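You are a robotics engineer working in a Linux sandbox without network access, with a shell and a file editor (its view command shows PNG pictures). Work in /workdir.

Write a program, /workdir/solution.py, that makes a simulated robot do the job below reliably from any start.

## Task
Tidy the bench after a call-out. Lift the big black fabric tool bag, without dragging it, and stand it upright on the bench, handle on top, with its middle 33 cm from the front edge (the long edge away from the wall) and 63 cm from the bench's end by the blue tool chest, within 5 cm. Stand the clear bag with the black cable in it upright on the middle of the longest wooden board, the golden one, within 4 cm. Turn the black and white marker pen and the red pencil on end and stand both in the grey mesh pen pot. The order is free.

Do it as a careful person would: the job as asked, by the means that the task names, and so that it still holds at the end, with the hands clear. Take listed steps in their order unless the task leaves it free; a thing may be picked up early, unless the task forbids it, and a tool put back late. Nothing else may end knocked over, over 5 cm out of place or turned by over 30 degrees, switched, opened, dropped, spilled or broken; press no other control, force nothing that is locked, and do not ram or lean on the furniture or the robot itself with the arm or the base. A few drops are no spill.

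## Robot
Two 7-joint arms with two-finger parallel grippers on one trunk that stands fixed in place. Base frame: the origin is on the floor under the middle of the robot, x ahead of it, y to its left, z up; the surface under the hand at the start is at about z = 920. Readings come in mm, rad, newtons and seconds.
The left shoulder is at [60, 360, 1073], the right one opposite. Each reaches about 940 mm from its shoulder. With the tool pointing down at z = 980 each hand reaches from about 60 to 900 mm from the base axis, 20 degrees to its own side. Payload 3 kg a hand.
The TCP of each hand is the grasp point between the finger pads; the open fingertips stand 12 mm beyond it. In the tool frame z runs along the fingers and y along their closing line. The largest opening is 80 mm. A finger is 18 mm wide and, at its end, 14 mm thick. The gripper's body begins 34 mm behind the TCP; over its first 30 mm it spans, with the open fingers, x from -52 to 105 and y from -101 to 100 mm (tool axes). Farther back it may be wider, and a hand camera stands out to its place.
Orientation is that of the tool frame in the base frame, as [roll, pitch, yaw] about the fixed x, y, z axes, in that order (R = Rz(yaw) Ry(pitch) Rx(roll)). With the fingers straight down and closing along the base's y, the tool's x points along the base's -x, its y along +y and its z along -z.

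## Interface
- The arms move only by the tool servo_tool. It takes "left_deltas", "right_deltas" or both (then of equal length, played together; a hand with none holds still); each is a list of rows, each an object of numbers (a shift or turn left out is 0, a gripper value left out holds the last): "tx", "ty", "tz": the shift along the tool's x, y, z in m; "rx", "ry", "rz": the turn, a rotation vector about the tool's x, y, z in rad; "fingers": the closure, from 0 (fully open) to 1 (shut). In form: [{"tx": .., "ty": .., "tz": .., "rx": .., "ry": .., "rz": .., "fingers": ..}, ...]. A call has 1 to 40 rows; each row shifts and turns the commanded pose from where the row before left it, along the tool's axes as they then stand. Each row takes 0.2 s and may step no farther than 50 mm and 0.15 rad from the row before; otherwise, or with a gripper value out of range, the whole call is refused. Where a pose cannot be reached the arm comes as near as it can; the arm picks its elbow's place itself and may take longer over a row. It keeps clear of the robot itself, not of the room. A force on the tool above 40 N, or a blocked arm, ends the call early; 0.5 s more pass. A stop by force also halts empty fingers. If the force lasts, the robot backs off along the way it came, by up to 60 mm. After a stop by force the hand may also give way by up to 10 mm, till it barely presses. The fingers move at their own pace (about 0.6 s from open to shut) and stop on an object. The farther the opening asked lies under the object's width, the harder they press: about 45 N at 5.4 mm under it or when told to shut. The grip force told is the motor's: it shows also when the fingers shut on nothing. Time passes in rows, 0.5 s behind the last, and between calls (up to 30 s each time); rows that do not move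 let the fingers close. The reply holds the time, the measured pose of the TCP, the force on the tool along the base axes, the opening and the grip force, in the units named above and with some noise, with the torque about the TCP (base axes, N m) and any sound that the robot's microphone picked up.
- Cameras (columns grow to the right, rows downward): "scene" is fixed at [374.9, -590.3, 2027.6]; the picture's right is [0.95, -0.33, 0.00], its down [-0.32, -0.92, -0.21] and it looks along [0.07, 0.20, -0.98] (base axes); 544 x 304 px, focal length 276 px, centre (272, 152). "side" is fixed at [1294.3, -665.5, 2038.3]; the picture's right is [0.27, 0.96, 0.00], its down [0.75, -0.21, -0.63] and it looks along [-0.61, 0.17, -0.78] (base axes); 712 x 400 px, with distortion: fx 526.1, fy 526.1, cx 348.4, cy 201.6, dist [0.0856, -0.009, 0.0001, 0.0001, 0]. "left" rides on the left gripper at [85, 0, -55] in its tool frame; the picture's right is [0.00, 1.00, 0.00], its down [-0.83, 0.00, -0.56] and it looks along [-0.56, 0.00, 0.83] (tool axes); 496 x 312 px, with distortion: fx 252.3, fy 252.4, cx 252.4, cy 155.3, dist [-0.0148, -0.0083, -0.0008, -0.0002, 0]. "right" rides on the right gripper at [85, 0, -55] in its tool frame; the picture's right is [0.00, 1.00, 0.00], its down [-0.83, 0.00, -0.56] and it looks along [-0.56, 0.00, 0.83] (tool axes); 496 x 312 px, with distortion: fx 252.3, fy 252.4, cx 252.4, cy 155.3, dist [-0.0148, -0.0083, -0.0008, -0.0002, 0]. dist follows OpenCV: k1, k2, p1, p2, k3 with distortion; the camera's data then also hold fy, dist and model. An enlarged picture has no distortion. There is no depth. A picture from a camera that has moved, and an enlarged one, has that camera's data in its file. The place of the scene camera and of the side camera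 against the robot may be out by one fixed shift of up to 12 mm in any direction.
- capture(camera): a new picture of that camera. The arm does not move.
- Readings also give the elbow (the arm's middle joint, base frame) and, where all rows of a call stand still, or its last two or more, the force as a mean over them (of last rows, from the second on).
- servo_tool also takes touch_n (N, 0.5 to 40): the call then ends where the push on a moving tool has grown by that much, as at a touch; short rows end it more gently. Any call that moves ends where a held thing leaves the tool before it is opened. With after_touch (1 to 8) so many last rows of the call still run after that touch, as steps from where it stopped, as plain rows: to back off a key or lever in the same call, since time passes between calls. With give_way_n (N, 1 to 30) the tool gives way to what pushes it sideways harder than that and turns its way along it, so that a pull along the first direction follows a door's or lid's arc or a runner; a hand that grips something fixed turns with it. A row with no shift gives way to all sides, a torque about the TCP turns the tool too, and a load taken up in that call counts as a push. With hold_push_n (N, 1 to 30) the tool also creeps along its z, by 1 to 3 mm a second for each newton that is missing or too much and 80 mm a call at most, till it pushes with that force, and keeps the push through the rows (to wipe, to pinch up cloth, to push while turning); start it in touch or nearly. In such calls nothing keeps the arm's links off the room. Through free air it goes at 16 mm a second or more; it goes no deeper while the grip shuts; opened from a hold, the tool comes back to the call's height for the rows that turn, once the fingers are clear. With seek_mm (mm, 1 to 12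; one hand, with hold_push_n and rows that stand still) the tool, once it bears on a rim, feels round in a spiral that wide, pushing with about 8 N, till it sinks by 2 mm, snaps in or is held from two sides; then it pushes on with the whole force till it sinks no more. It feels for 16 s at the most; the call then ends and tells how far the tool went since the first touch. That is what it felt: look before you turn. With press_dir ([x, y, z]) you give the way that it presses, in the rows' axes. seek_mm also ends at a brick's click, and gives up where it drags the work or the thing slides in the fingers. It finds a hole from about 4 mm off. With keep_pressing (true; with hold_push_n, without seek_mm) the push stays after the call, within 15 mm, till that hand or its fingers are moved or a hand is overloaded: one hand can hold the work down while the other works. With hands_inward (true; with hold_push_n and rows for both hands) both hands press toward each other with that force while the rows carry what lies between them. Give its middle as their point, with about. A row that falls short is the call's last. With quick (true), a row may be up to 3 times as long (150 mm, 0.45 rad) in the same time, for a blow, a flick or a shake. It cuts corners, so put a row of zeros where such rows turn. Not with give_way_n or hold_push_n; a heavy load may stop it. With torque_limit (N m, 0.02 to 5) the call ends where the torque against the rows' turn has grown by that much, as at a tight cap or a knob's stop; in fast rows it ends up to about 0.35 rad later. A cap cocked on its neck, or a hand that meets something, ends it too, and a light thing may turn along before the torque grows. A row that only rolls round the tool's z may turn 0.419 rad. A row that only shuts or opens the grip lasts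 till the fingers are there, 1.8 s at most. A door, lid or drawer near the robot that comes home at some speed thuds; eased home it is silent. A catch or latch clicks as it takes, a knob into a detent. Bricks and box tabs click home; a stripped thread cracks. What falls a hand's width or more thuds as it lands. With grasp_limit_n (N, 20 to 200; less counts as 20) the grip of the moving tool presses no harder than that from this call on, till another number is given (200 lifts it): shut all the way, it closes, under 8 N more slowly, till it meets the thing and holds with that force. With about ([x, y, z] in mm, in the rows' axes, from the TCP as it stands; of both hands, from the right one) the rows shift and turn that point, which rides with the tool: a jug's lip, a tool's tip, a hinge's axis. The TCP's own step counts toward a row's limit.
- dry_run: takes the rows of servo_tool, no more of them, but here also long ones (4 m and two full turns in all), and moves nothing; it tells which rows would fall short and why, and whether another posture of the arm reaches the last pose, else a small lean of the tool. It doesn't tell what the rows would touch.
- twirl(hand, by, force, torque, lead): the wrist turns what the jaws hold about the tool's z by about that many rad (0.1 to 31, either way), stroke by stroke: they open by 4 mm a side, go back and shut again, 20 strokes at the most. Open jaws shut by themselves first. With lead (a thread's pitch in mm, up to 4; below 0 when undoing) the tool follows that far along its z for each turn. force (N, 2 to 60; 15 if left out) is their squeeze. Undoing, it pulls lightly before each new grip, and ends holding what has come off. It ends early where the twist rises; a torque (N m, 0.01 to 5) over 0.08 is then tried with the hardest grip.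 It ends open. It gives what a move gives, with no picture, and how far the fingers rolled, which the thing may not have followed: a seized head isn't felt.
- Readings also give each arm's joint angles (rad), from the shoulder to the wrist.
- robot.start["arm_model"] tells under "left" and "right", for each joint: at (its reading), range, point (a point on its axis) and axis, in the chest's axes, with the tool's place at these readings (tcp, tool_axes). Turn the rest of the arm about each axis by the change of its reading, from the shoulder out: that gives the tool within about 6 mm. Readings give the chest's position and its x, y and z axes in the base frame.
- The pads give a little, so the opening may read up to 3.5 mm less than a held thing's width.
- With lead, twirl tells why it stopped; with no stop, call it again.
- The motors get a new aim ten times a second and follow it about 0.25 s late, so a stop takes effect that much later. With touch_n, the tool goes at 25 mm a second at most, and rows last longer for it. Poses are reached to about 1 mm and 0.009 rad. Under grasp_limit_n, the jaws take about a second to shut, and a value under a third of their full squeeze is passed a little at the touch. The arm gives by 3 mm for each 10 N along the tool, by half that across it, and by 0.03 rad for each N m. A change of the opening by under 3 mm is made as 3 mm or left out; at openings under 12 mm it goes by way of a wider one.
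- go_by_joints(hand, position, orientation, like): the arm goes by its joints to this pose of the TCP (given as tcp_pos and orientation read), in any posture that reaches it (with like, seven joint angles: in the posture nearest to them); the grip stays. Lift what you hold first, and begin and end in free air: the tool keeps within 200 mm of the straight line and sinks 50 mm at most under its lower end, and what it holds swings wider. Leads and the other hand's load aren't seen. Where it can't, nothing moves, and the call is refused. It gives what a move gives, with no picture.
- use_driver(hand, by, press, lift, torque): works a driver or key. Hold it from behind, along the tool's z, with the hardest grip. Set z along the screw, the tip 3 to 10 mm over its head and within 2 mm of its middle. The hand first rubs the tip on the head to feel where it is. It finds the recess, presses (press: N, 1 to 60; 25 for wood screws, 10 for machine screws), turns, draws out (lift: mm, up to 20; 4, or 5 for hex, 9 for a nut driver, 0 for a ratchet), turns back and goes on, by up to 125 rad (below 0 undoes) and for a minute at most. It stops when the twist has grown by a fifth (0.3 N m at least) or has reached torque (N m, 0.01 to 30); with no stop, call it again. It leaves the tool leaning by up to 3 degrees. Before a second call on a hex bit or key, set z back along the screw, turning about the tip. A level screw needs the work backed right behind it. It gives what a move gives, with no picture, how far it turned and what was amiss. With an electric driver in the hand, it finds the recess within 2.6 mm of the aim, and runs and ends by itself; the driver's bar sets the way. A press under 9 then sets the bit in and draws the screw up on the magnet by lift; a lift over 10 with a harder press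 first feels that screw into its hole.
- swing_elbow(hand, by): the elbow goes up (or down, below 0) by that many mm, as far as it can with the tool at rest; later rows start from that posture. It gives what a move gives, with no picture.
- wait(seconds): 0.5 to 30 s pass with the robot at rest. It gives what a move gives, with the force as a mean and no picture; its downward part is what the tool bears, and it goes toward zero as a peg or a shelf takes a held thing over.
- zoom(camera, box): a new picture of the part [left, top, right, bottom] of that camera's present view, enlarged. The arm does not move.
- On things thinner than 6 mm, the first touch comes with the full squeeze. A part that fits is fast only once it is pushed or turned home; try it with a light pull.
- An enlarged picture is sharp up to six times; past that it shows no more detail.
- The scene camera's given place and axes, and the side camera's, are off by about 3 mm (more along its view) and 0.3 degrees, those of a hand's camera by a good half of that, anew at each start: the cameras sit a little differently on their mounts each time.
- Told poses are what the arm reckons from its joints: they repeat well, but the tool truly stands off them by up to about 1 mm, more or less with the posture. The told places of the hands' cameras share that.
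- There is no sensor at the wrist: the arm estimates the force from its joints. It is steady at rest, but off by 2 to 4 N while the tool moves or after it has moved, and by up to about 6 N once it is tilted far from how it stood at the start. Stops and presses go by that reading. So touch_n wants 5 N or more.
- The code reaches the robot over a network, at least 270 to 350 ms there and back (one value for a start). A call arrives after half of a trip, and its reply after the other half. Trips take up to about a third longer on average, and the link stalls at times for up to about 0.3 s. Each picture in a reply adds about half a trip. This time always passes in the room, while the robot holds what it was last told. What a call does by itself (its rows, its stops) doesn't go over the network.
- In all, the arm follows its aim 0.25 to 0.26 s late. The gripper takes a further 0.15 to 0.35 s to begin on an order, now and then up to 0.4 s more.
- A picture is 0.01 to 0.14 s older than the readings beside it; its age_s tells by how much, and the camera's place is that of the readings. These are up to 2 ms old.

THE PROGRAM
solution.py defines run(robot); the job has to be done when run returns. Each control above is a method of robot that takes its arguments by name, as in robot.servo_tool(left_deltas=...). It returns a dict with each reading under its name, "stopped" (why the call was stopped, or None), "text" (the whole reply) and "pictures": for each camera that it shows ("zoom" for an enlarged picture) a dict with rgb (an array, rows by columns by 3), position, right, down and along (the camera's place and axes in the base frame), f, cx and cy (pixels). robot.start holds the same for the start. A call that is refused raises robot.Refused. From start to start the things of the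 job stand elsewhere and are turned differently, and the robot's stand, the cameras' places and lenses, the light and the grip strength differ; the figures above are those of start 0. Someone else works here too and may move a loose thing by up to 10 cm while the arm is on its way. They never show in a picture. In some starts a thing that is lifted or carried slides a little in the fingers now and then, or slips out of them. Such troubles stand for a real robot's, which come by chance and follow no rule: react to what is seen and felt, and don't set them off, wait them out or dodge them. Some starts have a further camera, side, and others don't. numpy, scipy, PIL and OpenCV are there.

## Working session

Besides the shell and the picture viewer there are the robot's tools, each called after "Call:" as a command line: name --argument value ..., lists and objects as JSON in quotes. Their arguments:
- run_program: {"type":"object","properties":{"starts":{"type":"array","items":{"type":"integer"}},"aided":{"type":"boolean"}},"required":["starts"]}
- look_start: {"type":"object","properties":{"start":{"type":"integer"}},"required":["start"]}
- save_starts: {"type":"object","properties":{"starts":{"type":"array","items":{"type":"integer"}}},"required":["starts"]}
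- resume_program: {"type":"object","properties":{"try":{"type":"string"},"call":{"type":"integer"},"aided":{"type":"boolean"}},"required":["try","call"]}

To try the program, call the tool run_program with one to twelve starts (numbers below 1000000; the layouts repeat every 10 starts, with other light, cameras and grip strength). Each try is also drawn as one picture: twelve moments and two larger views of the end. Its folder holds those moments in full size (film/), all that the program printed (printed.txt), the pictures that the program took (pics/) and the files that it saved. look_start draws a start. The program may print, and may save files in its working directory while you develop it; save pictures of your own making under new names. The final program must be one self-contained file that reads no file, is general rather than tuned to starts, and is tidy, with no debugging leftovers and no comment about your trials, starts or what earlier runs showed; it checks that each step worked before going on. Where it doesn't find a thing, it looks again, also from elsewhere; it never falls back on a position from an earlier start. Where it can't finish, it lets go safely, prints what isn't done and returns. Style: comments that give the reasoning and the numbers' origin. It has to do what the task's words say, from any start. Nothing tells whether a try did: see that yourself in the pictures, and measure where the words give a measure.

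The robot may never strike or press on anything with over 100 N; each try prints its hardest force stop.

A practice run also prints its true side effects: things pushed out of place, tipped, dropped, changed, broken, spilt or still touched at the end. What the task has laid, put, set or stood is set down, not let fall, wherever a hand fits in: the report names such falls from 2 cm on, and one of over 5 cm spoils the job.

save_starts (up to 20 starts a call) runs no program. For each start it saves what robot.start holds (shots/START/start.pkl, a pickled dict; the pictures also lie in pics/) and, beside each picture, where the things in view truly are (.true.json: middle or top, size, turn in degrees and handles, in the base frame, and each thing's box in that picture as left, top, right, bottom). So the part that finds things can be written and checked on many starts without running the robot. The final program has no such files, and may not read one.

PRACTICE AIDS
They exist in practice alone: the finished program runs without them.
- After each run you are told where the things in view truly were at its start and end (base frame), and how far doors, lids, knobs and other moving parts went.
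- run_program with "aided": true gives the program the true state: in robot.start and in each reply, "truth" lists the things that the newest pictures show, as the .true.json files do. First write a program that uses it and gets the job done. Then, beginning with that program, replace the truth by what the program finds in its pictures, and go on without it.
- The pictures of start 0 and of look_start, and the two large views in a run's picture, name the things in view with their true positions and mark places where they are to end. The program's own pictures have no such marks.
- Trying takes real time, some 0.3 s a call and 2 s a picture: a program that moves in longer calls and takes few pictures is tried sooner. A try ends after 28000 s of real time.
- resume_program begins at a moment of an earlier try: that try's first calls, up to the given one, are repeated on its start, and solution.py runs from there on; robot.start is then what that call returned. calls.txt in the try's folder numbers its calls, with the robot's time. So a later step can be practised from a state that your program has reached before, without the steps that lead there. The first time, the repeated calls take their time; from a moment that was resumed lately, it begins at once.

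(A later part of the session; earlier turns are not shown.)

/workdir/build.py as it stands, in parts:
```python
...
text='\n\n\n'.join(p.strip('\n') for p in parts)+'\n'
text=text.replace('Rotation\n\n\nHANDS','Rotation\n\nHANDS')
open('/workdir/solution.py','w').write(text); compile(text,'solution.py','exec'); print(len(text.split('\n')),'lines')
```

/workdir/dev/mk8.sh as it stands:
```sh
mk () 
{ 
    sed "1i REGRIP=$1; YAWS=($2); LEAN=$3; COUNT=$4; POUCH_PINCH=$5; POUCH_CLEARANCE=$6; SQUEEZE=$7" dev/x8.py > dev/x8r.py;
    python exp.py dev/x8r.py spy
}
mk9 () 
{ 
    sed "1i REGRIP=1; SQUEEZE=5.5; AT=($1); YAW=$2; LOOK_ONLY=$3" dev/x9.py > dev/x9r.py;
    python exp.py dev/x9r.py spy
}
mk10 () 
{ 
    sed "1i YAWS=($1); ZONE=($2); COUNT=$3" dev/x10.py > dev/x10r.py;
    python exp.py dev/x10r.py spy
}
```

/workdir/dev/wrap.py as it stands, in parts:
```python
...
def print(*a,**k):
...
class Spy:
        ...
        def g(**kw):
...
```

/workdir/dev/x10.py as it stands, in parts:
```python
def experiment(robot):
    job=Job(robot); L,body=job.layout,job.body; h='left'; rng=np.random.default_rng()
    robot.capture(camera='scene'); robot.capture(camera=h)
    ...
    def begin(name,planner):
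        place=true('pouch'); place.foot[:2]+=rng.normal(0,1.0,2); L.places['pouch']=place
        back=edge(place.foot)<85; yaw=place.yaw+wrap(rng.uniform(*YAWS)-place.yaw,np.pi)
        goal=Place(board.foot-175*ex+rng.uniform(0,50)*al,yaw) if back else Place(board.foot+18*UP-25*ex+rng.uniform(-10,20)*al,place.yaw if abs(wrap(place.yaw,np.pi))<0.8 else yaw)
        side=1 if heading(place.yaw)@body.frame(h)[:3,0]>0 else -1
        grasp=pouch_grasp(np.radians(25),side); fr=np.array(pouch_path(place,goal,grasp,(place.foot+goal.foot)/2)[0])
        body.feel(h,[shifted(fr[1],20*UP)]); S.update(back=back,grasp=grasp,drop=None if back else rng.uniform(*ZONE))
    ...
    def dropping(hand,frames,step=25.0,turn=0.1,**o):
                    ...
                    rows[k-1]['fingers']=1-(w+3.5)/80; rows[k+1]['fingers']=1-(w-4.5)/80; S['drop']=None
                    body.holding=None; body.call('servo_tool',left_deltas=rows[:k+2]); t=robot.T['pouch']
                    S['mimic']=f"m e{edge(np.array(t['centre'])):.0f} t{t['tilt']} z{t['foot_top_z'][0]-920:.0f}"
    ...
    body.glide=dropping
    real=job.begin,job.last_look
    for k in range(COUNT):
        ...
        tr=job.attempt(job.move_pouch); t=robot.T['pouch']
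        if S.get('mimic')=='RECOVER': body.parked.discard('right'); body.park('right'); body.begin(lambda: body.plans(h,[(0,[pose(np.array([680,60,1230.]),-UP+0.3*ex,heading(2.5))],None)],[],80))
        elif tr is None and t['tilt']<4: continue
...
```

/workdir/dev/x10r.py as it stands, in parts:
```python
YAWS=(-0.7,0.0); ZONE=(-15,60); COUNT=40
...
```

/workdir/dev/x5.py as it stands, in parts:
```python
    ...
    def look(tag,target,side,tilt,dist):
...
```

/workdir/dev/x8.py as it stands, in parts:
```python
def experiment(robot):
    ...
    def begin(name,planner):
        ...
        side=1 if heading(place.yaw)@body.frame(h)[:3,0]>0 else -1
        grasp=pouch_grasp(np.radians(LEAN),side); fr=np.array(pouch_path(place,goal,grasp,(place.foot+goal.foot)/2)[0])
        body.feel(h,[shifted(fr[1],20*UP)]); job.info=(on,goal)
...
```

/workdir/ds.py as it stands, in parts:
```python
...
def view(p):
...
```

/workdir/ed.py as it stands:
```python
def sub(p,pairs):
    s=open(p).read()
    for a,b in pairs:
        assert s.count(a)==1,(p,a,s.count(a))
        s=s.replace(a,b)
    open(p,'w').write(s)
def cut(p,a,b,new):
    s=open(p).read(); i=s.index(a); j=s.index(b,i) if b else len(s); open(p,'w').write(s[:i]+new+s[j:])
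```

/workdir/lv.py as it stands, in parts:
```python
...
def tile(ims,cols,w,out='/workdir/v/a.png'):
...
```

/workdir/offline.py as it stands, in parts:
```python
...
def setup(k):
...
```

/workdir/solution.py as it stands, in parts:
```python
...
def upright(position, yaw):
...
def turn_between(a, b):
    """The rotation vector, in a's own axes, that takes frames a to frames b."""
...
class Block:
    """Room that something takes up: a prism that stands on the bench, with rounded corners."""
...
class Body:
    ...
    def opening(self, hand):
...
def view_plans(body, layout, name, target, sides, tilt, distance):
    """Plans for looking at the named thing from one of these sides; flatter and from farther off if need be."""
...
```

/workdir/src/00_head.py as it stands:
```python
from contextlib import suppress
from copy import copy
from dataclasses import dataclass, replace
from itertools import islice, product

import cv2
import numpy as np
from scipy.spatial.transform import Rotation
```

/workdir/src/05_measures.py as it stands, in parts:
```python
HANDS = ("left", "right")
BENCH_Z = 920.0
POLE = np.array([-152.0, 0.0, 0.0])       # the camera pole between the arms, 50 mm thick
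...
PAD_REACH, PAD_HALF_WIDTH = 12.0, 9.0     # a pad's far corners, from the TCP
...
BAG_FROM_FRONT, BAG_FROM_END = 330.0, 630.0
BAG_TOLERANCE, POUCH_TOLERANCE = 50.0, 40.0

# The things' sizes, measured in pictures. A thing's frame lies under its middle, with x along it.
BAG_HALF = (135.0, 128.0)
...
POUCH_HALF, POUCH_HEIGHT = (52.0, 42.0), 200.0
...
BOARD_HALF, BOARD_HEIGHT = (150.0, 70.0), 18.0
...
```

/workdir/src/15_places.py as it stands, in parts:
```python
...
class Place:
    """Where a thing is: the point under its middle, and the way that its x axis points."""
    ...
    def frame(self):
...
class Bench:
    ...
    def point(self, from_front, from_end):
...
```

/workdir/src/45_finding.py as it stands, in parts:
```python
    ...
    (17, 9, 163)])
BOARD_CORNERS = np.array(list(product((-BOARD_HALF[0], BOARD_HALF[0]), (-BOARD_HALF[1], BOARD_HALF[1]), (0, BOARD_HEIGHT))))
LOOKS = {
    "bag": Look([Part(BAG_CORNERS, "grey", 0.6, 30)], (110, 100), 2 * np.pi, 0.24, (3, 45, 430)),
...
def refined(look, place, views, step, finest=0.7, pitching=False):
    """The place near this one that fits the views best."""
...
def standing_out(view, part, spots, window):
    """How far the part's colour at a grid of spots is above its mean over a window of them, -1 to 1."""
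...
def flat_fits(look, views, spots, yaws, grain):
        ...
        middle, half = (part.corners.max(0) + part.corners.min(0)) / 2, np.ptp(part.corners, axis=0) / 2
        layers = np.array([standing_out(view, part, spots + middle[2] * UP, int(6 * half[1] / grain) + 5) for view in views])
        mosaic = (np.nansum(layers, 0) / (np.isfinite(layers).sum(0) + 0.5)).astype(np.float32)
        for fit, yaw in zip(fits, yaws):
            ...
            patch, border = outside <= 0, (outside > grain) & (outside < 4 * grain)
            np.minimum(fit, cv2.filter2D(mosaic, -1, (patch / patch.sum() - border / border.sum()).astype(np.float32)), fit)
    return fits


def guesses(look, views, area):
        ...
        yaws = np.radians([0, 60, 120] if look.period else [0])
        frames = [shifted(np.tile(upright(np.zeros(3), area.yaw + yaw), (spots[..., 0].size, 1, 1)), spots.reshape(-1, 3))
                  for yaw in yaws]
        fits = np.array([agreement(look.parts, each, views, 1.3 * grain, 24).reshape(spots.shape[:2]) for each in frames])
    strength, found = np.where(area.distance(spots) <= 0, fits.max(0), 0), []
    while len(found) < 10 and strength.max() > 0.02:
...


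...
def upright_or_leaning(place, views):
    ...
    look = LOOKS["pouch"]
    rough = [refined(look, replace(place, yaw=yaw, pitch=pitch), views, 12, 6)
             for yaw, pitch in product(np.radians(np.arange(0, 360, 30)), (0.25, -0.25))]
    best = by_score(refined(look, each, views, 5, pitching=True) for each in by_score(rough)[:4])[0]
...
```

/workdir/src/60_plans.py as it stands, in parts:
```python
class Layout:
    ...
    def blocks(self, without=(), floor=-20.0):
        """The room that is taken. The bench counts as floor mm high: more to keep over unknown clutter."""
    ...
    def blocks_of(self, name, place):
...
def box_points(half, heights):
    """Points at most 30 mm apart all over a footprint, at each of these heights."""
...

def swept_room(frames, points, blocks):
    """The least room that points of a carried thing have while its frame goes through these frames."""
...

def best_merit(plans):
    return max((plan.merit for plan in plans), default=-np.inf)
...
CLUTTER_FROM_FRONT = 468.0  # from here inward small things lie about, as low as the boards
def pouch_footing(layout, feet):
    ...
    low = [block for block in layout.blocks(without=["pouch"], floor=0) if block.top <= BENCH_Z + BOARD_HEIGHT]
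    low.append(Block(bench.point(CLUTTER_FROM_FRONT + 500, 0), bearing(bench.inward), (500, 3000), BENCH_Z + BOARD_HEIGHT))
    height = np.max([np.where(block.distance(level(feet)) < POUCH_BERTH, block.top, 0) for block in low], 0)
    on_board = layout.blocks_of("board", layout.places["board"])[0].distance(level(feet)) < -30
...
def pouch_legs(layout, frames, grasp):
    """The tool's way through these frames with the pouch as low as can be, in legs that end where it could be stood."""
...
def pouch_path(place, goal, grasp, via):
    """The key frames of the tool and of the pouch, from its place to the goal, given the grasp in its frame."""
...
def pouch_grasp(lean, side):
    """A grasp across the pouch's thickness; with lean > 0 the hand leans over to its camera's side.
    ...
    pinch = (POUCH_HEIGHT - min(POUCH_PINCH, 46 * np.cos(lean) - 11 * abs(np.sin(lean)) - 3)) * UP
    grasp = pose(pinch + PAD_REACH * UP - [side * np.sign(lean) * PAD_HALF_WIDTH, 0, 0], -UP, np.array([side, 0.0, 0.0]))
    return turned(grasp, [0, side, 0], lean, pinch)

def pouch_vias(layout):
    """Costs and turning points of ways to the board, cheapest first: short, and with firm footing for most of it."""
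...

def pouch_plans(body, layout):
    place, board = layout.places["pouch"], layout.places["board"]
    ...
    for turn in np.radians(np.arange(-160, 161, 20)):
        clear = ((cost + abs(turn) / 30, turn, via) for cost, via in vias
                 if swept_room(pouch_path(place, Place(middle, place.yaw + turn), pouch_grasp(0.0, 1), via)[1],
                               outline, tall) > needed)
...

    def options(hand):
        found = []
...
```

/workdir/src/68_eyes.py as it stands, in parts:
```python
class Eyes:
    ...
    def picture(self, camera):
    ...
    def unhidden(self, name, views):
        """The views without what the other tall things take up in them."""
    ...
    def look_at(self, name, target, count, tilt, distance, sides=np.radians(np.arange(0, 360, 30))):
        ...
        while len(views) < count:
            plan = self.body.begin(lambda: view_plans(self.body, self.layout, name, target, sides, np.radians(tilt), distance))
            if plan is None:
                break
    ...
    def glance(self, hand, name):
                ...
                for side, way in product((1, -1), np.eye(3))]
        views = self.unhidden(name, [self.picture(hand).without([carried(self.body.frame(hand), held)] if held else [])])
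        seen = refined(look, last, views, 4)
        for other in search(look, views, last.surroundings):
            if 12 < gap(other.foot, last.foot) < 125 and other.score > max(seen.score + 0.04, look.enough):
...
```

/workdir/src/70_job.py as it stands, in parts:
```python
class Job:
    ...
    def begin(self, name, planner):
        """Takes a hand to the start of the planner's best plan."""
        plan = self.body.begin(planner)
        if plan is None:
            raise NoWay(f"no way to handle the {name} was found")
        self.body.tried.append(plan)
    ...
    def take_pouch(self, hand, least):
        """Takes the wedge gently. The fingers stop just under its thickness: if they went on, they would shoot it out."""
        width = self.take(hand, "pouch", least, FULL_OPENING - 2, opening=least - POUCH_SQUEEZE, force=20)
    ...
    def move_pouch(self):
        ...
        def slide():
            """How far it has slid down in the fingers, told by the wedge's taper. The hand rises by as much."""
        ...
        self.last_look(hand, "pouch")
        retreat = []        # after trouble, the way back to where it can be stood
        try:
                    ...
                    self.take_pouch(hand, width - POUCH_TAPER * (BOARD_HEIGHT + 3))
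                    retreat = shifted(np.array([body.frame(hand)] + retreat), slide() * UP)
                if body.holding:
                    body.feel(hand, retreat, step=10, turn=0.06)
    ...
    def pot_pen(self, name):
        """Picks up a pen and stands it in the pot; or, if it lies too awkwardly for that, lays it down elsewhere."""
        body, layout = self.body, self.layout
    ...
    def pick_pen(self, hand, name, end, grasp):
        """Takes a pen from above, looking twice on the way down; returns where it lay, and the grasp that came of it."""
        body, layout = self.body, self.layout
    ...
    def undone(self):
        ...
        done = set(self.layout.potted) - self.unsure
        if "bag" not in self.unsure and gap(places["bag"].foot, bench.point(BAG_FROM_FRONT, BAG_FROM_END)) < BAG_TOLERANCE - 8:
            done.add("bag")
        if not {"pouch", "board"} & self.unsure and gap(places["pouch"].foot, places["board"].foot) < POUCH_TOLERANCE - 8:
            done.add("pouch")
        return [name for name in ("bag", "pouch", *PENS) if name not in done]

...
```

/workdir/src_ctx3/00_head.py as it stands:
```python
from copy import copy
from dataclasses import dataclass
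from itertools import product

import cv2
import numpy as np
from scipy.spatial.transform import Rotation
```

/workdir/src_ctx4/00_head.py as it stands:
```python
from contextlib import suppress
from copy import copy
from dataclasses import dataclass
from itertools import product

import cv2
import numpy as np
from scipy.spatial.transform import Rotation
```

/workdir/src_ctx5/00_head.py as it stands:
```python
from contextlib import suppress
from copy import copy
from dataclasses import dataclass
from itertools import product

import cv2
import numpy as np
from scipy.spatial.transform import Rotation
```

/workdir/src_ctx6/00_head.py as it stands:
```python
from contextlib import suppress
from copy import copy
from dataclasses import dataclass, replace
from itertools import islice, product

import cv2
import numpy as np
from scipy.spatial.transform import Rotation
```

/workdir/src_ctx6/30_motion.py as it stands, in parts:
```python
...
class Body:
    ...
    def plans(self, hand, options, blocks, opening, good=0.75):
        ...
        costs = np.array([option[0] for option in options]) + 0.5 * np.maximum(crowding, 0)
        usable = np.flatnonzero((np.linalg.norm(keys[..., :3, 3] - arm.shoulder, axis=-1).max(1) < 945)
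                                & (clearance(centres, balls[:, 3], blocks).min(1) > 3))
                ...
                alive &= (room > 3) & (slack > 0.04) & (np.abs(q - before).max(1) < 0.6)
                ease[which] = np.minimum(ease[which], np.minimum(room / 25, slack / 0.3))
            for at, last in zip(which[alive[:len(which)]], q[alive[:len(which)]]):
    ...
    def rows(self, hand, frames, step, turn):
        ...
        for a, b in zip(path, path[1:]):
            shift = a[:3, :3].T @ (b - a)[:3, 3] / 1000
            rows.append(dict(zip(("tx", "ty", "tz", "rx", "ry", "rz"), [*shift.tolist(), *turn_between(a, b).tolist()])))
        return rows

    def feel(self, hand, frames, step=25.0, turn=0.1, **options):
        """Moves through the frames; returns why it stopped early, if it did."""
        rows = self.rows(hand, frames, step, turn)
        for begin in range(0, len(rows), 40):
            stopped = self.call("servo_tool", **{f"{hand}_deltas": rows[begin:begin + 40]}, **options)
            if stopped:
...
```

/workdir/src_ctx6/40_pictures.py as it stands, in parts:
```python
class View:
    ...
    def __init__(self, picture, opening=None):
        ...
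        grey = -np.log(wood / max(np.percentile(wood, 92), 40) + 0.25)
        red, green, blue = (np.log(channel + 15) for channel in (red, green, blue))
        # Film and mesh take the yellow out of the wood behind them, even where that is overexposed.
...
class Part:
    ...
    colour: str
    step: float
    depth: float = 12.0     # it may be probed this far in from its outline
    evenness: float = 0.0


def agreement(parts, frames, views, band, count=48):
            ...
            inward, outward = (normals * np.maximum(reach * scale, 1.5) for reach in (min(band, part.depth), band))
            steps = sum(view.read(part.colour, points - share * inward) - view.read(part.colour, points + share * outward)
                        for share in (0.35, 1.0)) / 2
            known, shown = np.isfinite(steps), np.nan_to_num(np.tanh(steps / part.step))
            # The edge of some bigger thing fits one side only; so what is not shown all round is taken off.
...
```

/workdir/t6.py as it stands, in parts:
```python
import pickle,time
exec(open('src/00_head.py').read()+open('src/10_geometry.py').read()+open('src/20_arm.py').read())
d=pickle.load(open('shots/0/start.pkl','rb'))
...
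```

```bash
cd /workdir && python - <<'EOF'
from ed import *
sub('src/70_job.py',[('''                    retreat = shifted(np.array([body.frame(hand)] + retreat), slide() * UP)
''','''                    reached = np.argmin([gap(frame[:3, 3], body.frame(hand)[:3, 3]) for frame in leg])
                    escape = shifted(leg[reached:], slide() * UP)
''')])
s=open('src/70_job.py').read().replace("retreat = []        # after trouble, the way back to where it can be stood","escape = []     # after trouble, the way to where it can be stood").replace('retreat','escape'); open('src/70_job.py','w').write(s)
s=open('dev/x10.py').read()
s=s.replace("h='left'","h=H").replace("'right'","other_hand(h)").replace("left_deltas=rows[:k+2]","**{h+'_deltas':rows[:k+2]}").replace("np.radians(25)","np.radians(LEAN)")
s=s.replace("wrap(rng.uniform(*YAWS)-place.yaw,np.pi)","wrap(bearing(ex)+rng.uniform(*YAWS)-place.yaw,np.pi)").replace("place.yaw if abs(wrap(place.yaw,np.pi))<0.8 else yaw","place.yaw if YAWS[0]<wrap(place.yaw-bearing(ex)-YAWS[0],np.pi*1)+YAWS[0]<YAWS[1] else yaw")
s=s.replace("body.begin(lambda: body.plans(h,[(0,[pose(np.array([680,60,1230.]),-UP+0.3*ex,heading(2.5))],None)],[],80))","body.park(h) if 0 else body.travel(h,q0)").replace("    real=job.begin","    q0=body.posture(h); real=job.begin")
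open('dev/x10.py','w').write(s)
EOF
grep -n "begin pouch" runs/019_start0/full.txt; python lg.py 019_start0 95 96 right pouch board | cut -c1-330
mk10(){ sed "1i YAWS=($1); ZONE=($2); COUNT=$3; H='$4'; LEAN=$5" dev/x10.py > dev/x10r.py; python exp.py dev/x10r.py spy; }; declare -f mk10 >> dev/mk8.sh; mk10 "1.1,1.7" "-20,55" 36 right 0
```

```text
13:  c95 begin pouch right  merit 0.98 t=222
95 servo_tool 221.8 [514.8, -557.5, 1206.5] [180.  11. 117.] F [0.8, -0.4, -0.4] T [0.07, 0.03, 0.03] w 80.0 0.1 ([534.0, -598.0, 1020.0], -64.0, 0, [920.0, 1120.0]) ([740.0, -480.0, 929.0], -90.0, 0, [920.0, 938.0]) 
96 capture right 221.8 [514.8, -557.5, 1206.5] [180.  11. 117.] F [0.8, -0.4, -0.4] T [0.07, 0.03, 0.03] w 80.0 0.1 ([534.0, -598.0, 1020.0], -64.0, 0, [920.0, 1120.0]) ([740.0, -480.0, 929.0], -90.0, 0, [920.0, 938.0]) 
1912 lines
```

Call:
resume_program --try "019_start0" --call 96 --aided true

```text
start 0: the program ran to its end; ended at 1129 s after 440 calls; force stops 0; side effects: none; picture: runs/030_start0/film.png
truly, at the start (base frame, mm): packed tool bag middle [466.0, -315.0, 1042.0], turned -93.0 degrees; bench wing top top [670.0, -170.0, 920.0], turned -90.0 degrees; bagged cable middle [534.0, -598.0, 1020.0], turned -64.0 degrees; oak sign board middle [740.0, -480.0, 929.0], turned -90.0 degrees; marker pen middle [249.0, -724.0, 929.0], turned 84.0 degrees; pen pot middle [493.0, -765.0, 969.0], turned -49.0 degrees; pencil middle [267.0, -497.0, 924.0], turned -64.0 degrees; sponge middle [525.0, 65.0, 936.0]; bench brush middle [635.0, 90.0, 959.0], turned -88.0 degrees; rubber stamp middle [500.0, 175.0, 959.0], turned -78.0 degrees
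truly, at the end (base frame, mm): packed tool bag middle [498.0, -184.0, 1042.0], turned -90.0 degrees; bench wing top top [670.0, -170.0, 920.0], turned -90.0 degrees; bagged cable middle [566.0, -517.0, 1020.0], turned -107.0 degrees; oak sign board middle [741.0, -480.0, 929.0], turned -90.0 degrees; marker pen middle [249.0, -724.0, 929.0], turned 84.0 degrees; pen pot middle [493.0, -765.0, 969.0], turned -49.0 degrees; pencil middle [267.0, -497.0, 924.0], turned -64.0 degrees; spare collet middle [660.0, -730.0, 929.0], turned -90.0 degrees; straight router bit middle [740.0, -725.0, 955.0], turned -90.0 degrees; v groove router bit middle [770.0, -725.0, 953.0], turned -90.0 degrees; cutter block middle [770.0, -725.0, 934.0], turned 0.0 degrees; ball nose router bit middle [800.0, -725.0, 952.0], turned -90.0 degrees
 m e6 t0 z18  > e-31 t0 h218;  m e-28 t0 z18  > e-28 t0 h218;  m e54 t2 z0  > e57 t0 h200;  m e10 t0 z18  > e-37 t0 h218;  m e-10 t1 z18  > e-32 t0 h218;  m e-21 t0 z18  > e-34 t0 h218;  m e-30 t0 z18  > e-30 t0 h218;  m e1 t0 z18  > e-30 t0 h218;  m e35 t2 z-1  > e36 t0 h200;  m e2 t0 z18  > e-36 t0 h218;  m e39 t4 z-1 c251 e34 t6  > e44 t0 h200;  m e-31 t0 z18  > e-31 t0 h218;  m e-11 t4 z17  > e-22 t0 h218;  m e-13 t1 z18  > e-27 t0 h218;  m e8 t1 z17  > e-34 t0 h218;  m e-20 t0 z18  > e-28 t0 h218;  m e-17 t0 z18  > e-39 t0 h218;  m e-18 t3 z17  > e-24 t0 h218;
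```

```bash
cd /workdir && python - <<'EOF'
from ed import *
sub('src/60_plans.py',[('''        clear = ((cost + abs(turn) / 30, turn, via) for cost, via in vias
''','''        # It best passes over the board's edge face first: should it slip there, the fingers keep it from tipping.
        bonus = 0.3 * np.cos(place.yaw + 0.8 * turn - board.yaw) ** 2
        clear = ((cost + abs(turn) / 30 - bonus, turn, via) for cost, via in vias
''')])
EOF
cat > t41.py <<'EOF'
from offline import *
for k in range(int(sys.argv[1]),10,2):
    b,L=setup(k); be=L.bench; L.places['bag']=Place(be.point(314,646),bearing(be.inward))
    t=time.time(); p0=max(pouch_plans(b,L),key=lambda p:p.merit); g=p0.detail; t=time.time()-t
    legs=pouch_legs(L,list(p0.frames[3:6]),g); way=np.concatenate(legs)@np.linalg.inv(g)
    i=np.argmin(np.abs(L.blocks_of('board',L.places['board'])[0].distance(level(way[:,:3,3])+920*UP)-20)); f=way[i]
    print(k,p0.hand,f"{p0.merit:.2f} x.inward {abs(f[:3,0]@be.inward):.2f} lean {np.degrees(np.arcsin(g[0,2]))*-np.sign(g[0,0]):.0f} turn {np.degrees(wrap(bearing(way[-1][:3,0])-bearing(way[0][:3,0]))):.0f} legs {len(legs)} end off {gap(way[-1][:3,3],L.places['board'].foot):.0f} {t:.0f}s",flush=True)
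EOF
(python t41.py 0 > /tmp/a.txt &  python t41.py 1 > /tmp/b.txt; wait); cat /tmp/a.txt /tmp/b.txt | sort
```

```text
0 right 1.26 x.inward 0.29 lean 0 turn -20 legs 7 end off 0 4s
1 left 1.05 x.inward 0.91 lean 15 turn -60 legs 4 end off 0 11s
2 left 1.12 x.inward 0.14 lean 25 turn 40 legs 11 end off 0 4s
3 left 0.87 x.inward 0.99 lean 25 turn -20 legs 5 end off 0 7s
4 left 1.14 x.inward 1.00 lean 25 turn 0 legs 10 end off 0 5s
5 right 1.00 x.inward 0.04 lean 25 turn -140 legs 10 end off 0 6s
6 left 1.04 x.inward 0.47 lean 25 turn 60 legs 7 end off 0 13s
7 right 1.23 x.inward 0.28 lean -0 turn 80 legs 9 end off 0 3s
8 right 0.52 x.inward 0.81 lean 42 turn -20 legs 13 end off 0 12s
9 right 1.12 x.inward 0.06 lean 15 turn -80 legs 10 end off 0 4s
```

```bash
cd /workdir && python - <<'EOF'
from ed import *
cut('src/60_plans.py','def pouch_plans(body, layout):','    def options(hand):','''def pouch_carries(layout, middle):
    """Cost, turn and turning point of ways that take the pouch to the board's middle, clear of the tall things."""
    place, vias, carries = layout.places["pouch"], pouch_vias(layout), []
    board = layout.blocks_of("board", layout.places["board"])[0]
    tall = [block for block in layout.blocks(without=["pouch"]) if block.top > BENCH_Z + BOARD_HEIGHT]
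    outline = box_points(POUCH_HALF, [0, 120])
    needed = min(swept_room([place.frame], outline, tall) - 3, 20)
    for turn in np.radians(np.arange(-160, 161, 20)):
        for cost, via in vias:
            frames = pouch_path(place, Place(middle, place.yaw + turn), pouch_grasp(0.0, 1), via)[1]
            if swept_room(frames, outline, tall) > needed:
                # It best passes over the board's edge face first, since the fingers keep it from tipping
                # only that way. What counts is how far one end of its base is out while the other is in.
                ends = board.distance(level(carried(swept(frames), [(-40, 0, 0), (40, 0, 0)])))
                overhang = np.where(ends.min(1) < 0, ends.max(1), 0).max()
                carries.append((cost + abs(turn) / 30 + 0.3 * (overhang / 70) ** 2 - 0.15, turn, via))
                break
    return carries


def pouch_plans(body, layout):
    place, board = layout.places["pouch"], layout.places["board"]
    middle = board.foot + BOARD_HEIGHT * UP
    carries = pouch_carries(layout, middle)

''')
cut('src/60_plans.py','def swept_room(','def best_merit(','''def swept(frames):
    """Frames close together on the straight lines through these."""
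    return np.array([frames[0]] + [frame for a, b in zip(frames, frames[1:]) for frame in between(a, b, 20, 0.15)])


def swept_room(frames, points, blocks):
    """The least room that points of a carried thing have while its frame goes through these frames."""
    return float(clearance(carried(swept(frames), points), 0.0, blocks).min())


''')
sub('src/00_head.py',[("islice, ","")])
sub('t41.py',[("x.inward {abs(f[:3,0]@be.inward):.2f}","x.normal {abs(np.diff(L.blocks_of('board',L.places['board'])[0].distance(level(carried(f,[(-5,0,0),(5,0,0)]))))[0])/10:.2f}")])
EOF
grep -n islice src/*.py; (python t41.py 0 > /tmp/a.txt &  python t41.py 1 > /tmp/b.txt; wait); cat /tmp/a.txt /tmp/b.txt | sort
```

```text
0 right 1.11 x.normal 0.14 lean 0 turn -40 legs 7 end off 0 4s
1 left 0.93 x.normal 0.41 lean -15 turn -160 legs 8 end off 0 9s
2 left 1.00 x.normal 0.37 lean 15 turn 80 legs 11 end off 0 3s
3 left 0.76 x.normal 1.00 lean 25 turn 0 legs 5 end off 0 5s
4 left 0.97 x.normal 0.08 lean 25 turn -20 legs 10 end off 0 7s
5 right 0.88 x.normal 0.04 lean 25 turn -140 legs 10 end off 0 6s
6 left 0.94 x.normal 0.38 lean 25 turn 60 legs 7 end off 0 10s
7 right 1.07 x.normal 0.28 lean -0 turn 80 legs 9 end off 0 3s
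8 right 0.46 x.normal 0.82 lean 42 turn -20 legs 12 end off 15 12s
9 right 1.02 x.normal 0.41 lean 15 turn 80 legs 10 end off 0 5s
```

```bash
cd /workdir && python - <<'EOF'
s=open('src/00_head.py').read()
doc='''"""Tidies the bench: moves the tool bag, stands the cable bag on the golden board, and puts two pens in the pot.

In this file "bag" is the black tool bag and "pouch" is the clear bag with the cable. Lengths are in mm,
angles in rad and forces in N, all in the robot's base frame.

Finding: the cameras give no depth, but the things' shapes and the bench's height are known. So a thing's
outline is projected into pictures taken from several sides, and moved till it matches their colour steps.
Planning: each step offers many grasps and ways. They are followed with the arm's model among blocks that
stand for the things, and the one with the most room and joint travel is taken.
Doing: a thing is looked at once more just before it is taken, and each grip is checked by the fingers'
opening. All is carried low and set down by touch. After a step the thing is found anew, and the step is
repeated from whatever state it has left till the pictures show that it is done.
"""
'''
open('src/00_head.py','w').write(doc+s)
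EOF
python build.py final && awk 'length>120{print FILENAME": "FNR": "length}' src/*.py; python -m pyflakes solution.py 2>&1 | head; python - <<'EOF'
import ast,re
s=open('/workdir/solution.py').read(); t=ast.parse(s)
names=set()
for n in ast.walk(t):
    if isinstance(n,(ast.FunctionDef,ast.ClassDef)): names.add(n.name)
    if isinstance(n,ast.Name) and isinstance(n.ctx,ast.Store): names.add(n.id)
    if isinstance(n,ast.Attribute) and isinstance(n.ctx,ast.Store): names.add(n.attr)
    if isinstance(n,ast.alias): names.add(n.asname or n.name)
print([n for n in names if len(re.findall(r'\b'+n+r'\b',s))<2])
EOF
```

```text
1829 lines
src/30_motion.py: 245: 121
src/40_pictures.py: 98: 122
src/45_finding.py: 41: 124
src/45_finding.py: 106: 125
src/45_finding.py: 111: 124
src/45_finding.py: 125: 122
src/45_finding.py: 127: 122
src/60_plans.py: 148: 123
src/60_plans.py: 189: 121
src/68_eyes.py: 26: 127
src/68_eyes.py: 138: 121
src/70_job.py: 127: 122
src/70_job.py: 206: 121
src/70_job.py: 277: 127
src/70_job.py: 279: 122
python3.13: No module named pyflakes
['run']
```

```bash
cd /workdir && python - <<'EOF'
from ed import *
sub('src/30_motion.py',[('''            shift = a[:3, :3].T @ (b - a)[:3, 3] / 1000
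            rows.append(dict(zip(("tx", "ty", "tz", "rx", "ry", "rz"), [*shift.tolist(), *turn_between(a, b).tolist()])))
''','''            change = np.append(a[:3, :3].T @ (b - a)[:3, 3] / 1000, turn_between(a, b))
            rows.append(dict(zip(("tx", "ty", "tz", "rx", "ry", "rz"), change.tolist())))
'''),
('''        usable = np.flatnonzero((np.linalg.norm(keys''','''        # An arm reaches about 940 mm.
        usable = np.flatnonzero((np.linalg.norm(keys'''),
('''                ease[which] = np.minimum(''','''                # 25 mm of room and 0.3 rad of joint travel count as ample: the model is true to 6 mm.
                ease[which] = np.minimum('''),
('''        for begin in range(0, len(rows), 40):
''','''        for begin in range(0, len(rows), 40):       # a call takes 40 rows
'''),
('''        """Moves through the frames; returns why it stopped early, if it did."""''',
 '''        """Moves through the frames by step mm in each 0.2 s; returns why it stopped early, if it did."""''')])
sub('src/40_pictures.py',[('''            steps = sum(view.read(part.colour, points - share * inward) - view.read(part.colour, points + share * outward)
                        for share in (0.35, 1.0)) / 2
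''','''            steps = sum(view.read(part.colour, points - share * inward)
                        - view.read(part.colour, points + share * outward) for share in (0.35, 1.0)) / 2
'''),
('''    step: float
    depth: float = 12.0     # it may be probed this far in from its outline
    evenness: float = 0.0
''','''    step: float             # a step of this size counts as clear
    depth: float = 12.0     # it may be probed this far in from its outline
    evenness: float = 0.0   # how much it counts against a fit that only one side of the outline shows
'''),
('''        red, green, blue = (np.log(channel + 15) for''','''        # The 15 added to each channel drowns the grain in dark parts.
        red, green, blue = (np.log(channel + 15) for''')])
sub('src/45_finding.py',[('''BOARD_CORNERS = np.array(list(product((-BOARD_HALF[0], BOARD_HALF[0]), (-BOARD_HALF[1], BOARD_HALF[1]), (0, BOARD_HEIGHT))))
''','''BOARD_CORNERS = np.array(list(product((-1, 1), (-1, 1), (0, 1)))) * (*BOARD_HALF, BOARD_HEIGHT)
# Each least agreement is about two thirds of what the thing's own outline gives, and well above that of clutter.
'''),
('''        layers = np.array([standing_out(view, part, spots + middle[2] * UP, int(6 * half[1] / grain) + 5) for view in views])
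''','''        window = int(6 * half[1] / grain) + 5       # three times its width
        layers = np.array([standing_out(view, part, spots + middle[2] * UP, window) for view in views])
'''),
('''            np.minimum(fit, cv2.filter2D(mosaic, -1, (patch / patch.sum() - border / border.sum()).astype(np.float32)), fit)
''','''            kernel = (patch / patch.sum() - border / border.sum()).astype(np.float32)
            np.minimum(fit, cv2.filter2D(mosaic, -1, kernel), out=fit)
'''),
('''        frames = [shifted(np.tile(upright(np.zeros(3), area.yaw + yaw), (spots[..., 0].size, 1, 1)), spots.reshape(-1, 3))
                  for yaw in yaws]
        fits = np.array([agreement(look.parts, each, views, 1.3 * grain, 24).reshape(spots.shape[:2]) for each in frames])
''','''        feet = spots.reshape(-1, 3)
        frames = [shifted(np.tile(upright(np.zeros(3), area.yaw + yaw), (len(feet), 1, 1)), feet) for yaw in yaws]
        fits = np.reshape([agreement(look.parts, each, views, 1.3 * grain, 24) for each in frames],
                          (len(yaws), *spots.shape[:2]))
'''),
('''    rough = [refined(look, replace(place, yaw=yaw, pitch=pitch), views, 12, 6)
''','''    # With one end of its base on a board it leans by about 0.25 rad; at 0.5 rad it would have toppled.
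    rough = [refined(look, replace(place, yaw=yaw, pitch=pitch), views, 12, 6)
''')])
sub('src/60_plans.py',[('''    low.append(Block(bench.point(CLUTTER_FROM_FRONT + 500, 0), bearing(bench.inward), (500, 3000), BENCH_Z + BOARD_HEIGHT))
''','''    clutter = bench.point(CLUTTER_FROM_FRONT + 500, 0)
    low.append(Block(clutter, bearing(bench.inward), (500, 3000), BENCH_Z + BOARD_HEIGHT))
'''),
('''    grasp = pose(pinch + PAD_REACH * UP - [side * np.sign(lean) * PAD_HALF_WIDTH, 0, 0], -UP, np.array([side, 0.0, 0.0]))
''','''    x = np.array([side, 0.0, 0.0])
    grasp = pose(pinch + PAD_REACH * UP - np.sign(lean) * PAD_HALF_WIDTH * x, -UP, x)
''')])
sub('src/68_eyes.py',[('''            plan = self.body.begin(lambda: view_plans(self.body, self.layout, name, target, sides, np.radians(tilt), distance))
''','''            plan = self.body.begin(
                lambda: view_plans(self.body, self.layout, name, target, sides, np.radians(tilt), distance))
'''),
('''        views = self.unhidden(name, [self.picture(hand).without([carried(self.body.frame(hand), held)] if held else [])])
        seen = refined(look, last, views, 4)
''','''        view = self.picture(hand).without([carried(self.body.frame(hand), held)] if held else [])
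        views = self.unhidden(name, [view])
        seen = refined(look, last, views, 4)
        # Someone else may have moved it by up to 100 mm.
''')])
sub('src/70_job.py',[('''"""Takes the wedge gently. The fingers stop just under its thickness: if they went on, they would shoot it out."""''',
 '''"""Takes the wedge gently. The fingers stop just under its thickness, or they might shoot it out."""'''),
('''"""Picks up a pen and stands it in the pot; or, if it lies too awkwardly for that, lays it down elsewhere."""''',
 '''"""Picks up a pen and stands it in the pot; or, if it lies too awkwardly for that, lays it elsewhere."""'''),
('''"""Takes a pen from above, looking twice on the way down; returns where it lay, and the grasp that came of it."""''',
 '''"""Takes a pen from above, looking twice on the way down; returns where it lay, and how it is held."""'''),
('''        if "bag" not in self.unsure and gap(places["bag"].foot, bench.point(BAG_FROM_FRONT, BAG_FROM_END)) < BAG_TOLERANCE - 8:
            done.add("bag")
        if not {"pouch", "board"} & self.unsure and gap(places["pouch"].foot, places["board"].foot) < POUCH_TOLERANCE - 8:
            done.add("pouch")
''','''        if "bag" not in self.unsure:
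            if gap(places["bag"].foot, bench.point(BAG_FROM_FRONT, BAG_FROM_END)) < BAG_TOLERANCE - SIGHT_ERROR:
                done.add("bag")
        if not {"pouch", "board"} & self.unsure:
            if gap(places["pouch"].foot, places["board"].foot) < POUCH_TOLERANCE - SIGHT_ERROR:
                done.add("pouch")
''')])
sub('src/05_measures.py',[('''BAG_TOLERANCE, POUCH_TOLERANCE = 50.0, 40.0
''','''BAG_TOLERANCE, POUCH_TOLERANCE = 50.0, 40.0
SIGHT_ERROR = 8.0                         # kept in hand for what the cameras may be out by
'''),
('''HANDS = ("left", "right")
''','''# The robot's figures.
HANDS = ("left", "right")
''')])
sub('build.py',[("'Rotation\\n\\n\\nHANDS','Rotation\\n\\nHANDS'","'Rotation\\n\\n\\n# The robot','Rotation\\n\\n# The robot'")])
EOF
python build.py final && awk 'length>120{print FILENAME": "FNR": "length}' src/*.py; sed -n 1,50p solution.py; sed -n '/^POUCH_CLEARANCE/,/^PEN_OPENING/p' solution.py
```

```text
1846 lines
"""Tidies the bench: moves the tool bag, stands the cable bag on the golden board, and puts two pens in the pot.

In this file "bag" is the black tool bag and "pouch" is the clear bag with the cable. Lengths are in mm,
angles in rad and forces in N, all in the robot's base frame.

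Finding: the cameras give no depth, but the things' shapes and the bench's height are known. So a thing's
outline is projected into pictures taken from several sides, and moved till it matches their colour steps.
Planning: each step offers many grasps and ways. They are followed with the arm's model among blocks that
stand for the things, and the one with the most room and joint travel is taken.
Doing: a thing is looked at once more just before it is taken, and each grip is checked by the fingers'
opening. All is carried low and set down by touch. After a step the thing is found anew, and the step is
repeated from whatever state it has left till the pictures show that it is done.
"""
from contextlib import suppress
from copy import copy
from dataclasses import dataclass, replace
from itertools import product

import cv2
import numpy as np
from scipy.spatial.transform import Rotation

# The robot's figures.
HANDS = ("left", "right")
BENCH_Z = 920.0
POLE = np.array([-152.0, 0.0, 0.0])       # the camera pole between the arms, 50 mm thick
CAMERA_IN_TOOL = np.array([85.0, 0.0, -55.0])
CAMERA_SLANT = np.arctan2(0.56, 0.83)     # a hand's camera looks this far off the tool's z, towards -x
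FULL_OPENING = 80.0
PAD_REACH, PAD_HALF_WIDTH = 12.0, 9.0     # a pad's far corners, from the TCP

# The task's figures.
BAG_FROM_FRONT, BAG_FROM_END = 330.0, 630.0
BAG_TOLERANCE, POUCH_TOLERANCE = 50.0, 40.0
SIGHT_ERROR = 8.0                         # kept in hand for what the cameras may be out by

# The things' sizes, measured in pictures. A thing's frame lies under its middle, with x along it.
BAG_HALF = (135.0, 128.0)
BAG_BODY_HEIGHT, BAG_HEIGHT = 215.0, 245.0
BAG_MIDDLE = np.array([0.0, 0.0, 122.0])
HANDLE = np.array([0.0, 58.5, 235.0])     # the middle of the handle's bar, which runs along x
HANDLE_THICKNESS = 12.0
BAG_PIVOT = np.array([0.0, -100.0, 0.0])  # on the bottom edge that is farthest from the handle
BAG_HANG = np.radians(18)                 # the handle is off the middle, so the bag hangs this aslant
BAG_WEIGHT = 25.0
POUCH_HALF, POUCH_HEIGHT = (52.0, 42.0), 200.0
POUCH_TOP, POUCH_TAPER = 53.0, 0.57       # it is a wedge: this thick at the top, and this much more for each mm down
BOARD_HALF, BOARD_HEIGHT = (150.0, 70.0), 18.0
POT_RADIUS, POT_HEIGHT, POT_FLOOR = 40.0, 98.0, 5.0
PENS = {"marker": (135.0, 9.0), "pencil": (172.0, 4.0)}     # length, radius
POUCH_CLEARANCE = 10.0      # it is tall and narrow and would not stay upright after much of a fall
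POUCH_PINCH = 33.0          # this far under its top it is 72 mm thick, which leaves each open finger 4 mm
POUCH_SQUEEZE = 4.5         # this much under its thickness gives the full grip, and follows a slide of 8 mm
POUCH_BERTH = 70.0          # what is this near to its middle counts as under it
CLUTTER_FROM_FRONT = 468.0  # from here inward small things lie about, as low as the boards


def pouch_footing(layout, feet):
    """For points on the pouch's way: the height that it has to clear, and whether it could be stood there."""
    bench = layout.bench
    low = [block for block in layout.blocks(without=["pouch"], floor=0) if block.top <= BENCH_Z + BOARD_HEIGHT]
    clutter = bench.point(CLUTTER_FROM_FRONT + 500, 0)
    low.append(Block(clutter, bearing(bench.inward), (500, 3000), BENCH_Z + BOARD_HEIGHT))
    height = np.max([np.where(block.distance(level(feet)) < POUCH_BERTH, block.top, 0) for block in low], 0)
    on_board = layout.blocks_of("board", layout.places["board"])[0].distance(level(feet)) < -30
    return height, on_board | (height == BENCH_Z)


def pouch_legs(layout, frames, grasp):
    """The tool's way through these frames with the pouch as low as can be, in legs that end where it could be stood."""
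    way = frames[:1] + [frame for a, b in zip(frames, frames[1:]) for frame in between(a, b, 8, 0.05)]
    feet = (np.array(way) @ np.linalg.inv(grasp))[:, :3, 3]
    legs = [[]]
    for frame, foot, height, firm in zip(way, feet, *pouch_footing(layout, feet)):
        legs[-1].append(shifted(frame, (height + POUCH_CLEARANCE - foot[2]) * UP))
        if firm and len(legs[-1]) >= 3:
            legs.append([])
    return [np.array(leg) for leg in legs if leg]


def pouch_path(place, goal, grasp, via):
    """The key frames of the tool and of the pouch, from its place to the goal, given the grasp in its frame."""
    share = gap(place.foot, via) / (gap(place.foot, via) + gap(via, goal.foot) + 1e-6)
    midway = upright(via, place.yaw + np.clip(share, 0.3, 0.7) * (goal.yaw - place.yaw))
    pouch = [place.frame] + [shifted(frame, (goal.foot[2] + POUCH_CLEARANCE - frame[2, 3]) * UP)
                             for frame in (upright(place.foot, place.yaw), midway, goal.frame)] + [goal.frame]
    tool = [frame @ grasp for frame in pouch]
    # The last look is taken from above, along the pouch's width.
    out = heading(place.yaw) * np.sign(grasp[0, 0])
    hover = pose(place.foot + (POUCH_HEIGHT + 85) * UP + 45 * out, -UP - 0.2 * out, out)
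    near = shifted(tool[0], -(POUCH_PINCH + 12) / abs(grasp[2, 2]) * tool[0][:3, 2])
    away = shifted(tool[-1], -90 * tool[-1][:3, 2])
    return [hover, near] + tool + [away], pouch


def pouch_grasp(lean, side):
    """A grasp across the pouch's thickness; with lean > 0 the hand leans over to its camera's side.

    On a wedge only the pads' lowest points bear, and the pouch can swing about them: so they
    are put right above its middle. They go as deep as they can: should it slip, its top stays between them.
    """
    # The palm is 46 mm behind those points, and reaches 11 mm farther to the side.
    pinch = (POUCH_HEIGHT - min(POUCH_PINCH, 46 * np.cos(lean) - 11 * abs(np.sin(lean)) - 3)) * UP
    x = np.array([side, 0.0, 0.0])
    grasp = pose(pinch + PAD_REACH * UP - np.sign(lean) * PAD_HALF_WIDTH * x, -UP, x)
    return turned(grasp, [0, side, 0], lean, pinch)


def pouch_vias(layout):
    """Costs and turning points of ways to the board, cheapest first: short, and with firm footing for most of it."""
    start, end = layout.places["pouch"].foot, layout.places["board"].foot
    vias = (start + end) / 2 + grid((200, 200), 40).reshape(-1, 3)
    costs = np.zeros(len(vias))
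    for point in (start, end):
        firm = pouch_footing(layout, np.linspace(point, vias, 25))[1]
        costs += np.linalg.norm(level(vias - point), axis=1) * (1 + 2 * (1 - firm.mean(0))) / 1500
    return [(costs[at] - costs.min(), vias[at]) for at in np.argsort(costs) if layout.bench.depth(vias[at]) > 70]


def pouch_carries(layout, middle):
    """Cost, turn and turning point of ways that take the pouch to the board's middle, clear of the tall things."""
    place, vias, carries = layout.places["pouch"], pouch_vias(layout), []
    board = layout.blocks_of("board", layout.places["board"])[0]
    tall = [block for block in layout.blocks(without=["pouch"]) if block.top > BENCH_Z + BOARD_HEIGHT]
    outline = box_points(POUCH_HALF, [0, 120])
    needed = min(swept_room([place.frame], outline, tall) - 3, 20)
    for turn in np.radians(np.arange(-160, 161, 20)):
        for cost, via in vias:
            frames = pouch_path(place, Place(middle, place.yaw + turn), pouch_grasp(0.0, 1), via)[1]
            if swept_room(frames, outline, tall) > needed:
                # It best passes over the board's edge face first, since the fingers keep it from tipping
                # only that way. What counts is how far one end of its base is out while the other is in.
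                ends = board.distance(level(carried(swept(frames), [(-40, 0, 0), (40, 0, 0)])))
                overhang = np.where(ends.min(1) < 0, ends.max(1), 0).max()
                carries.append((cost + abs(turn) / 30 + 0.3 * (overhang / 70) ** 2 - 0.15, turn, via))
                break
    return carries


def pouch_plans(body, layout):
    place, board = layout.places["pouch"], layout.places["board"]
    middle = board.foot + BOARD_HEIGHT * UP
    carries = pouch_carries(layout, middle)

    def options(hand):
        found = []
        # For more reach the hand may lean, and stop a little short of the board's middle.
        homeward = unit(level(body.arms[hand].shoulder - board.foot))
        for (cost, turn, via), short, lean, side in product(carries, (0, 15), (0, 15, 25, 35, 42, -15, -25), (1, -1)):
            goal, grasp = Place(middle + short * homeward, place.yaw + turn), pouch_grasp(np.radians(lean), side)
            found.append((cost + short / 100 + (lean / 70) ** 2 + 0.05 * (lean < 0),
                          pouch_path(place, goal, grasp, via)[0], grasp))
        return found

    return best_of_hands(body, options, layout.blocks(without=["pouch"], floor=120), FULL_OPENING)


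PEN_OPENING = {"marker": 44.0, "pencil": 34.0}
```

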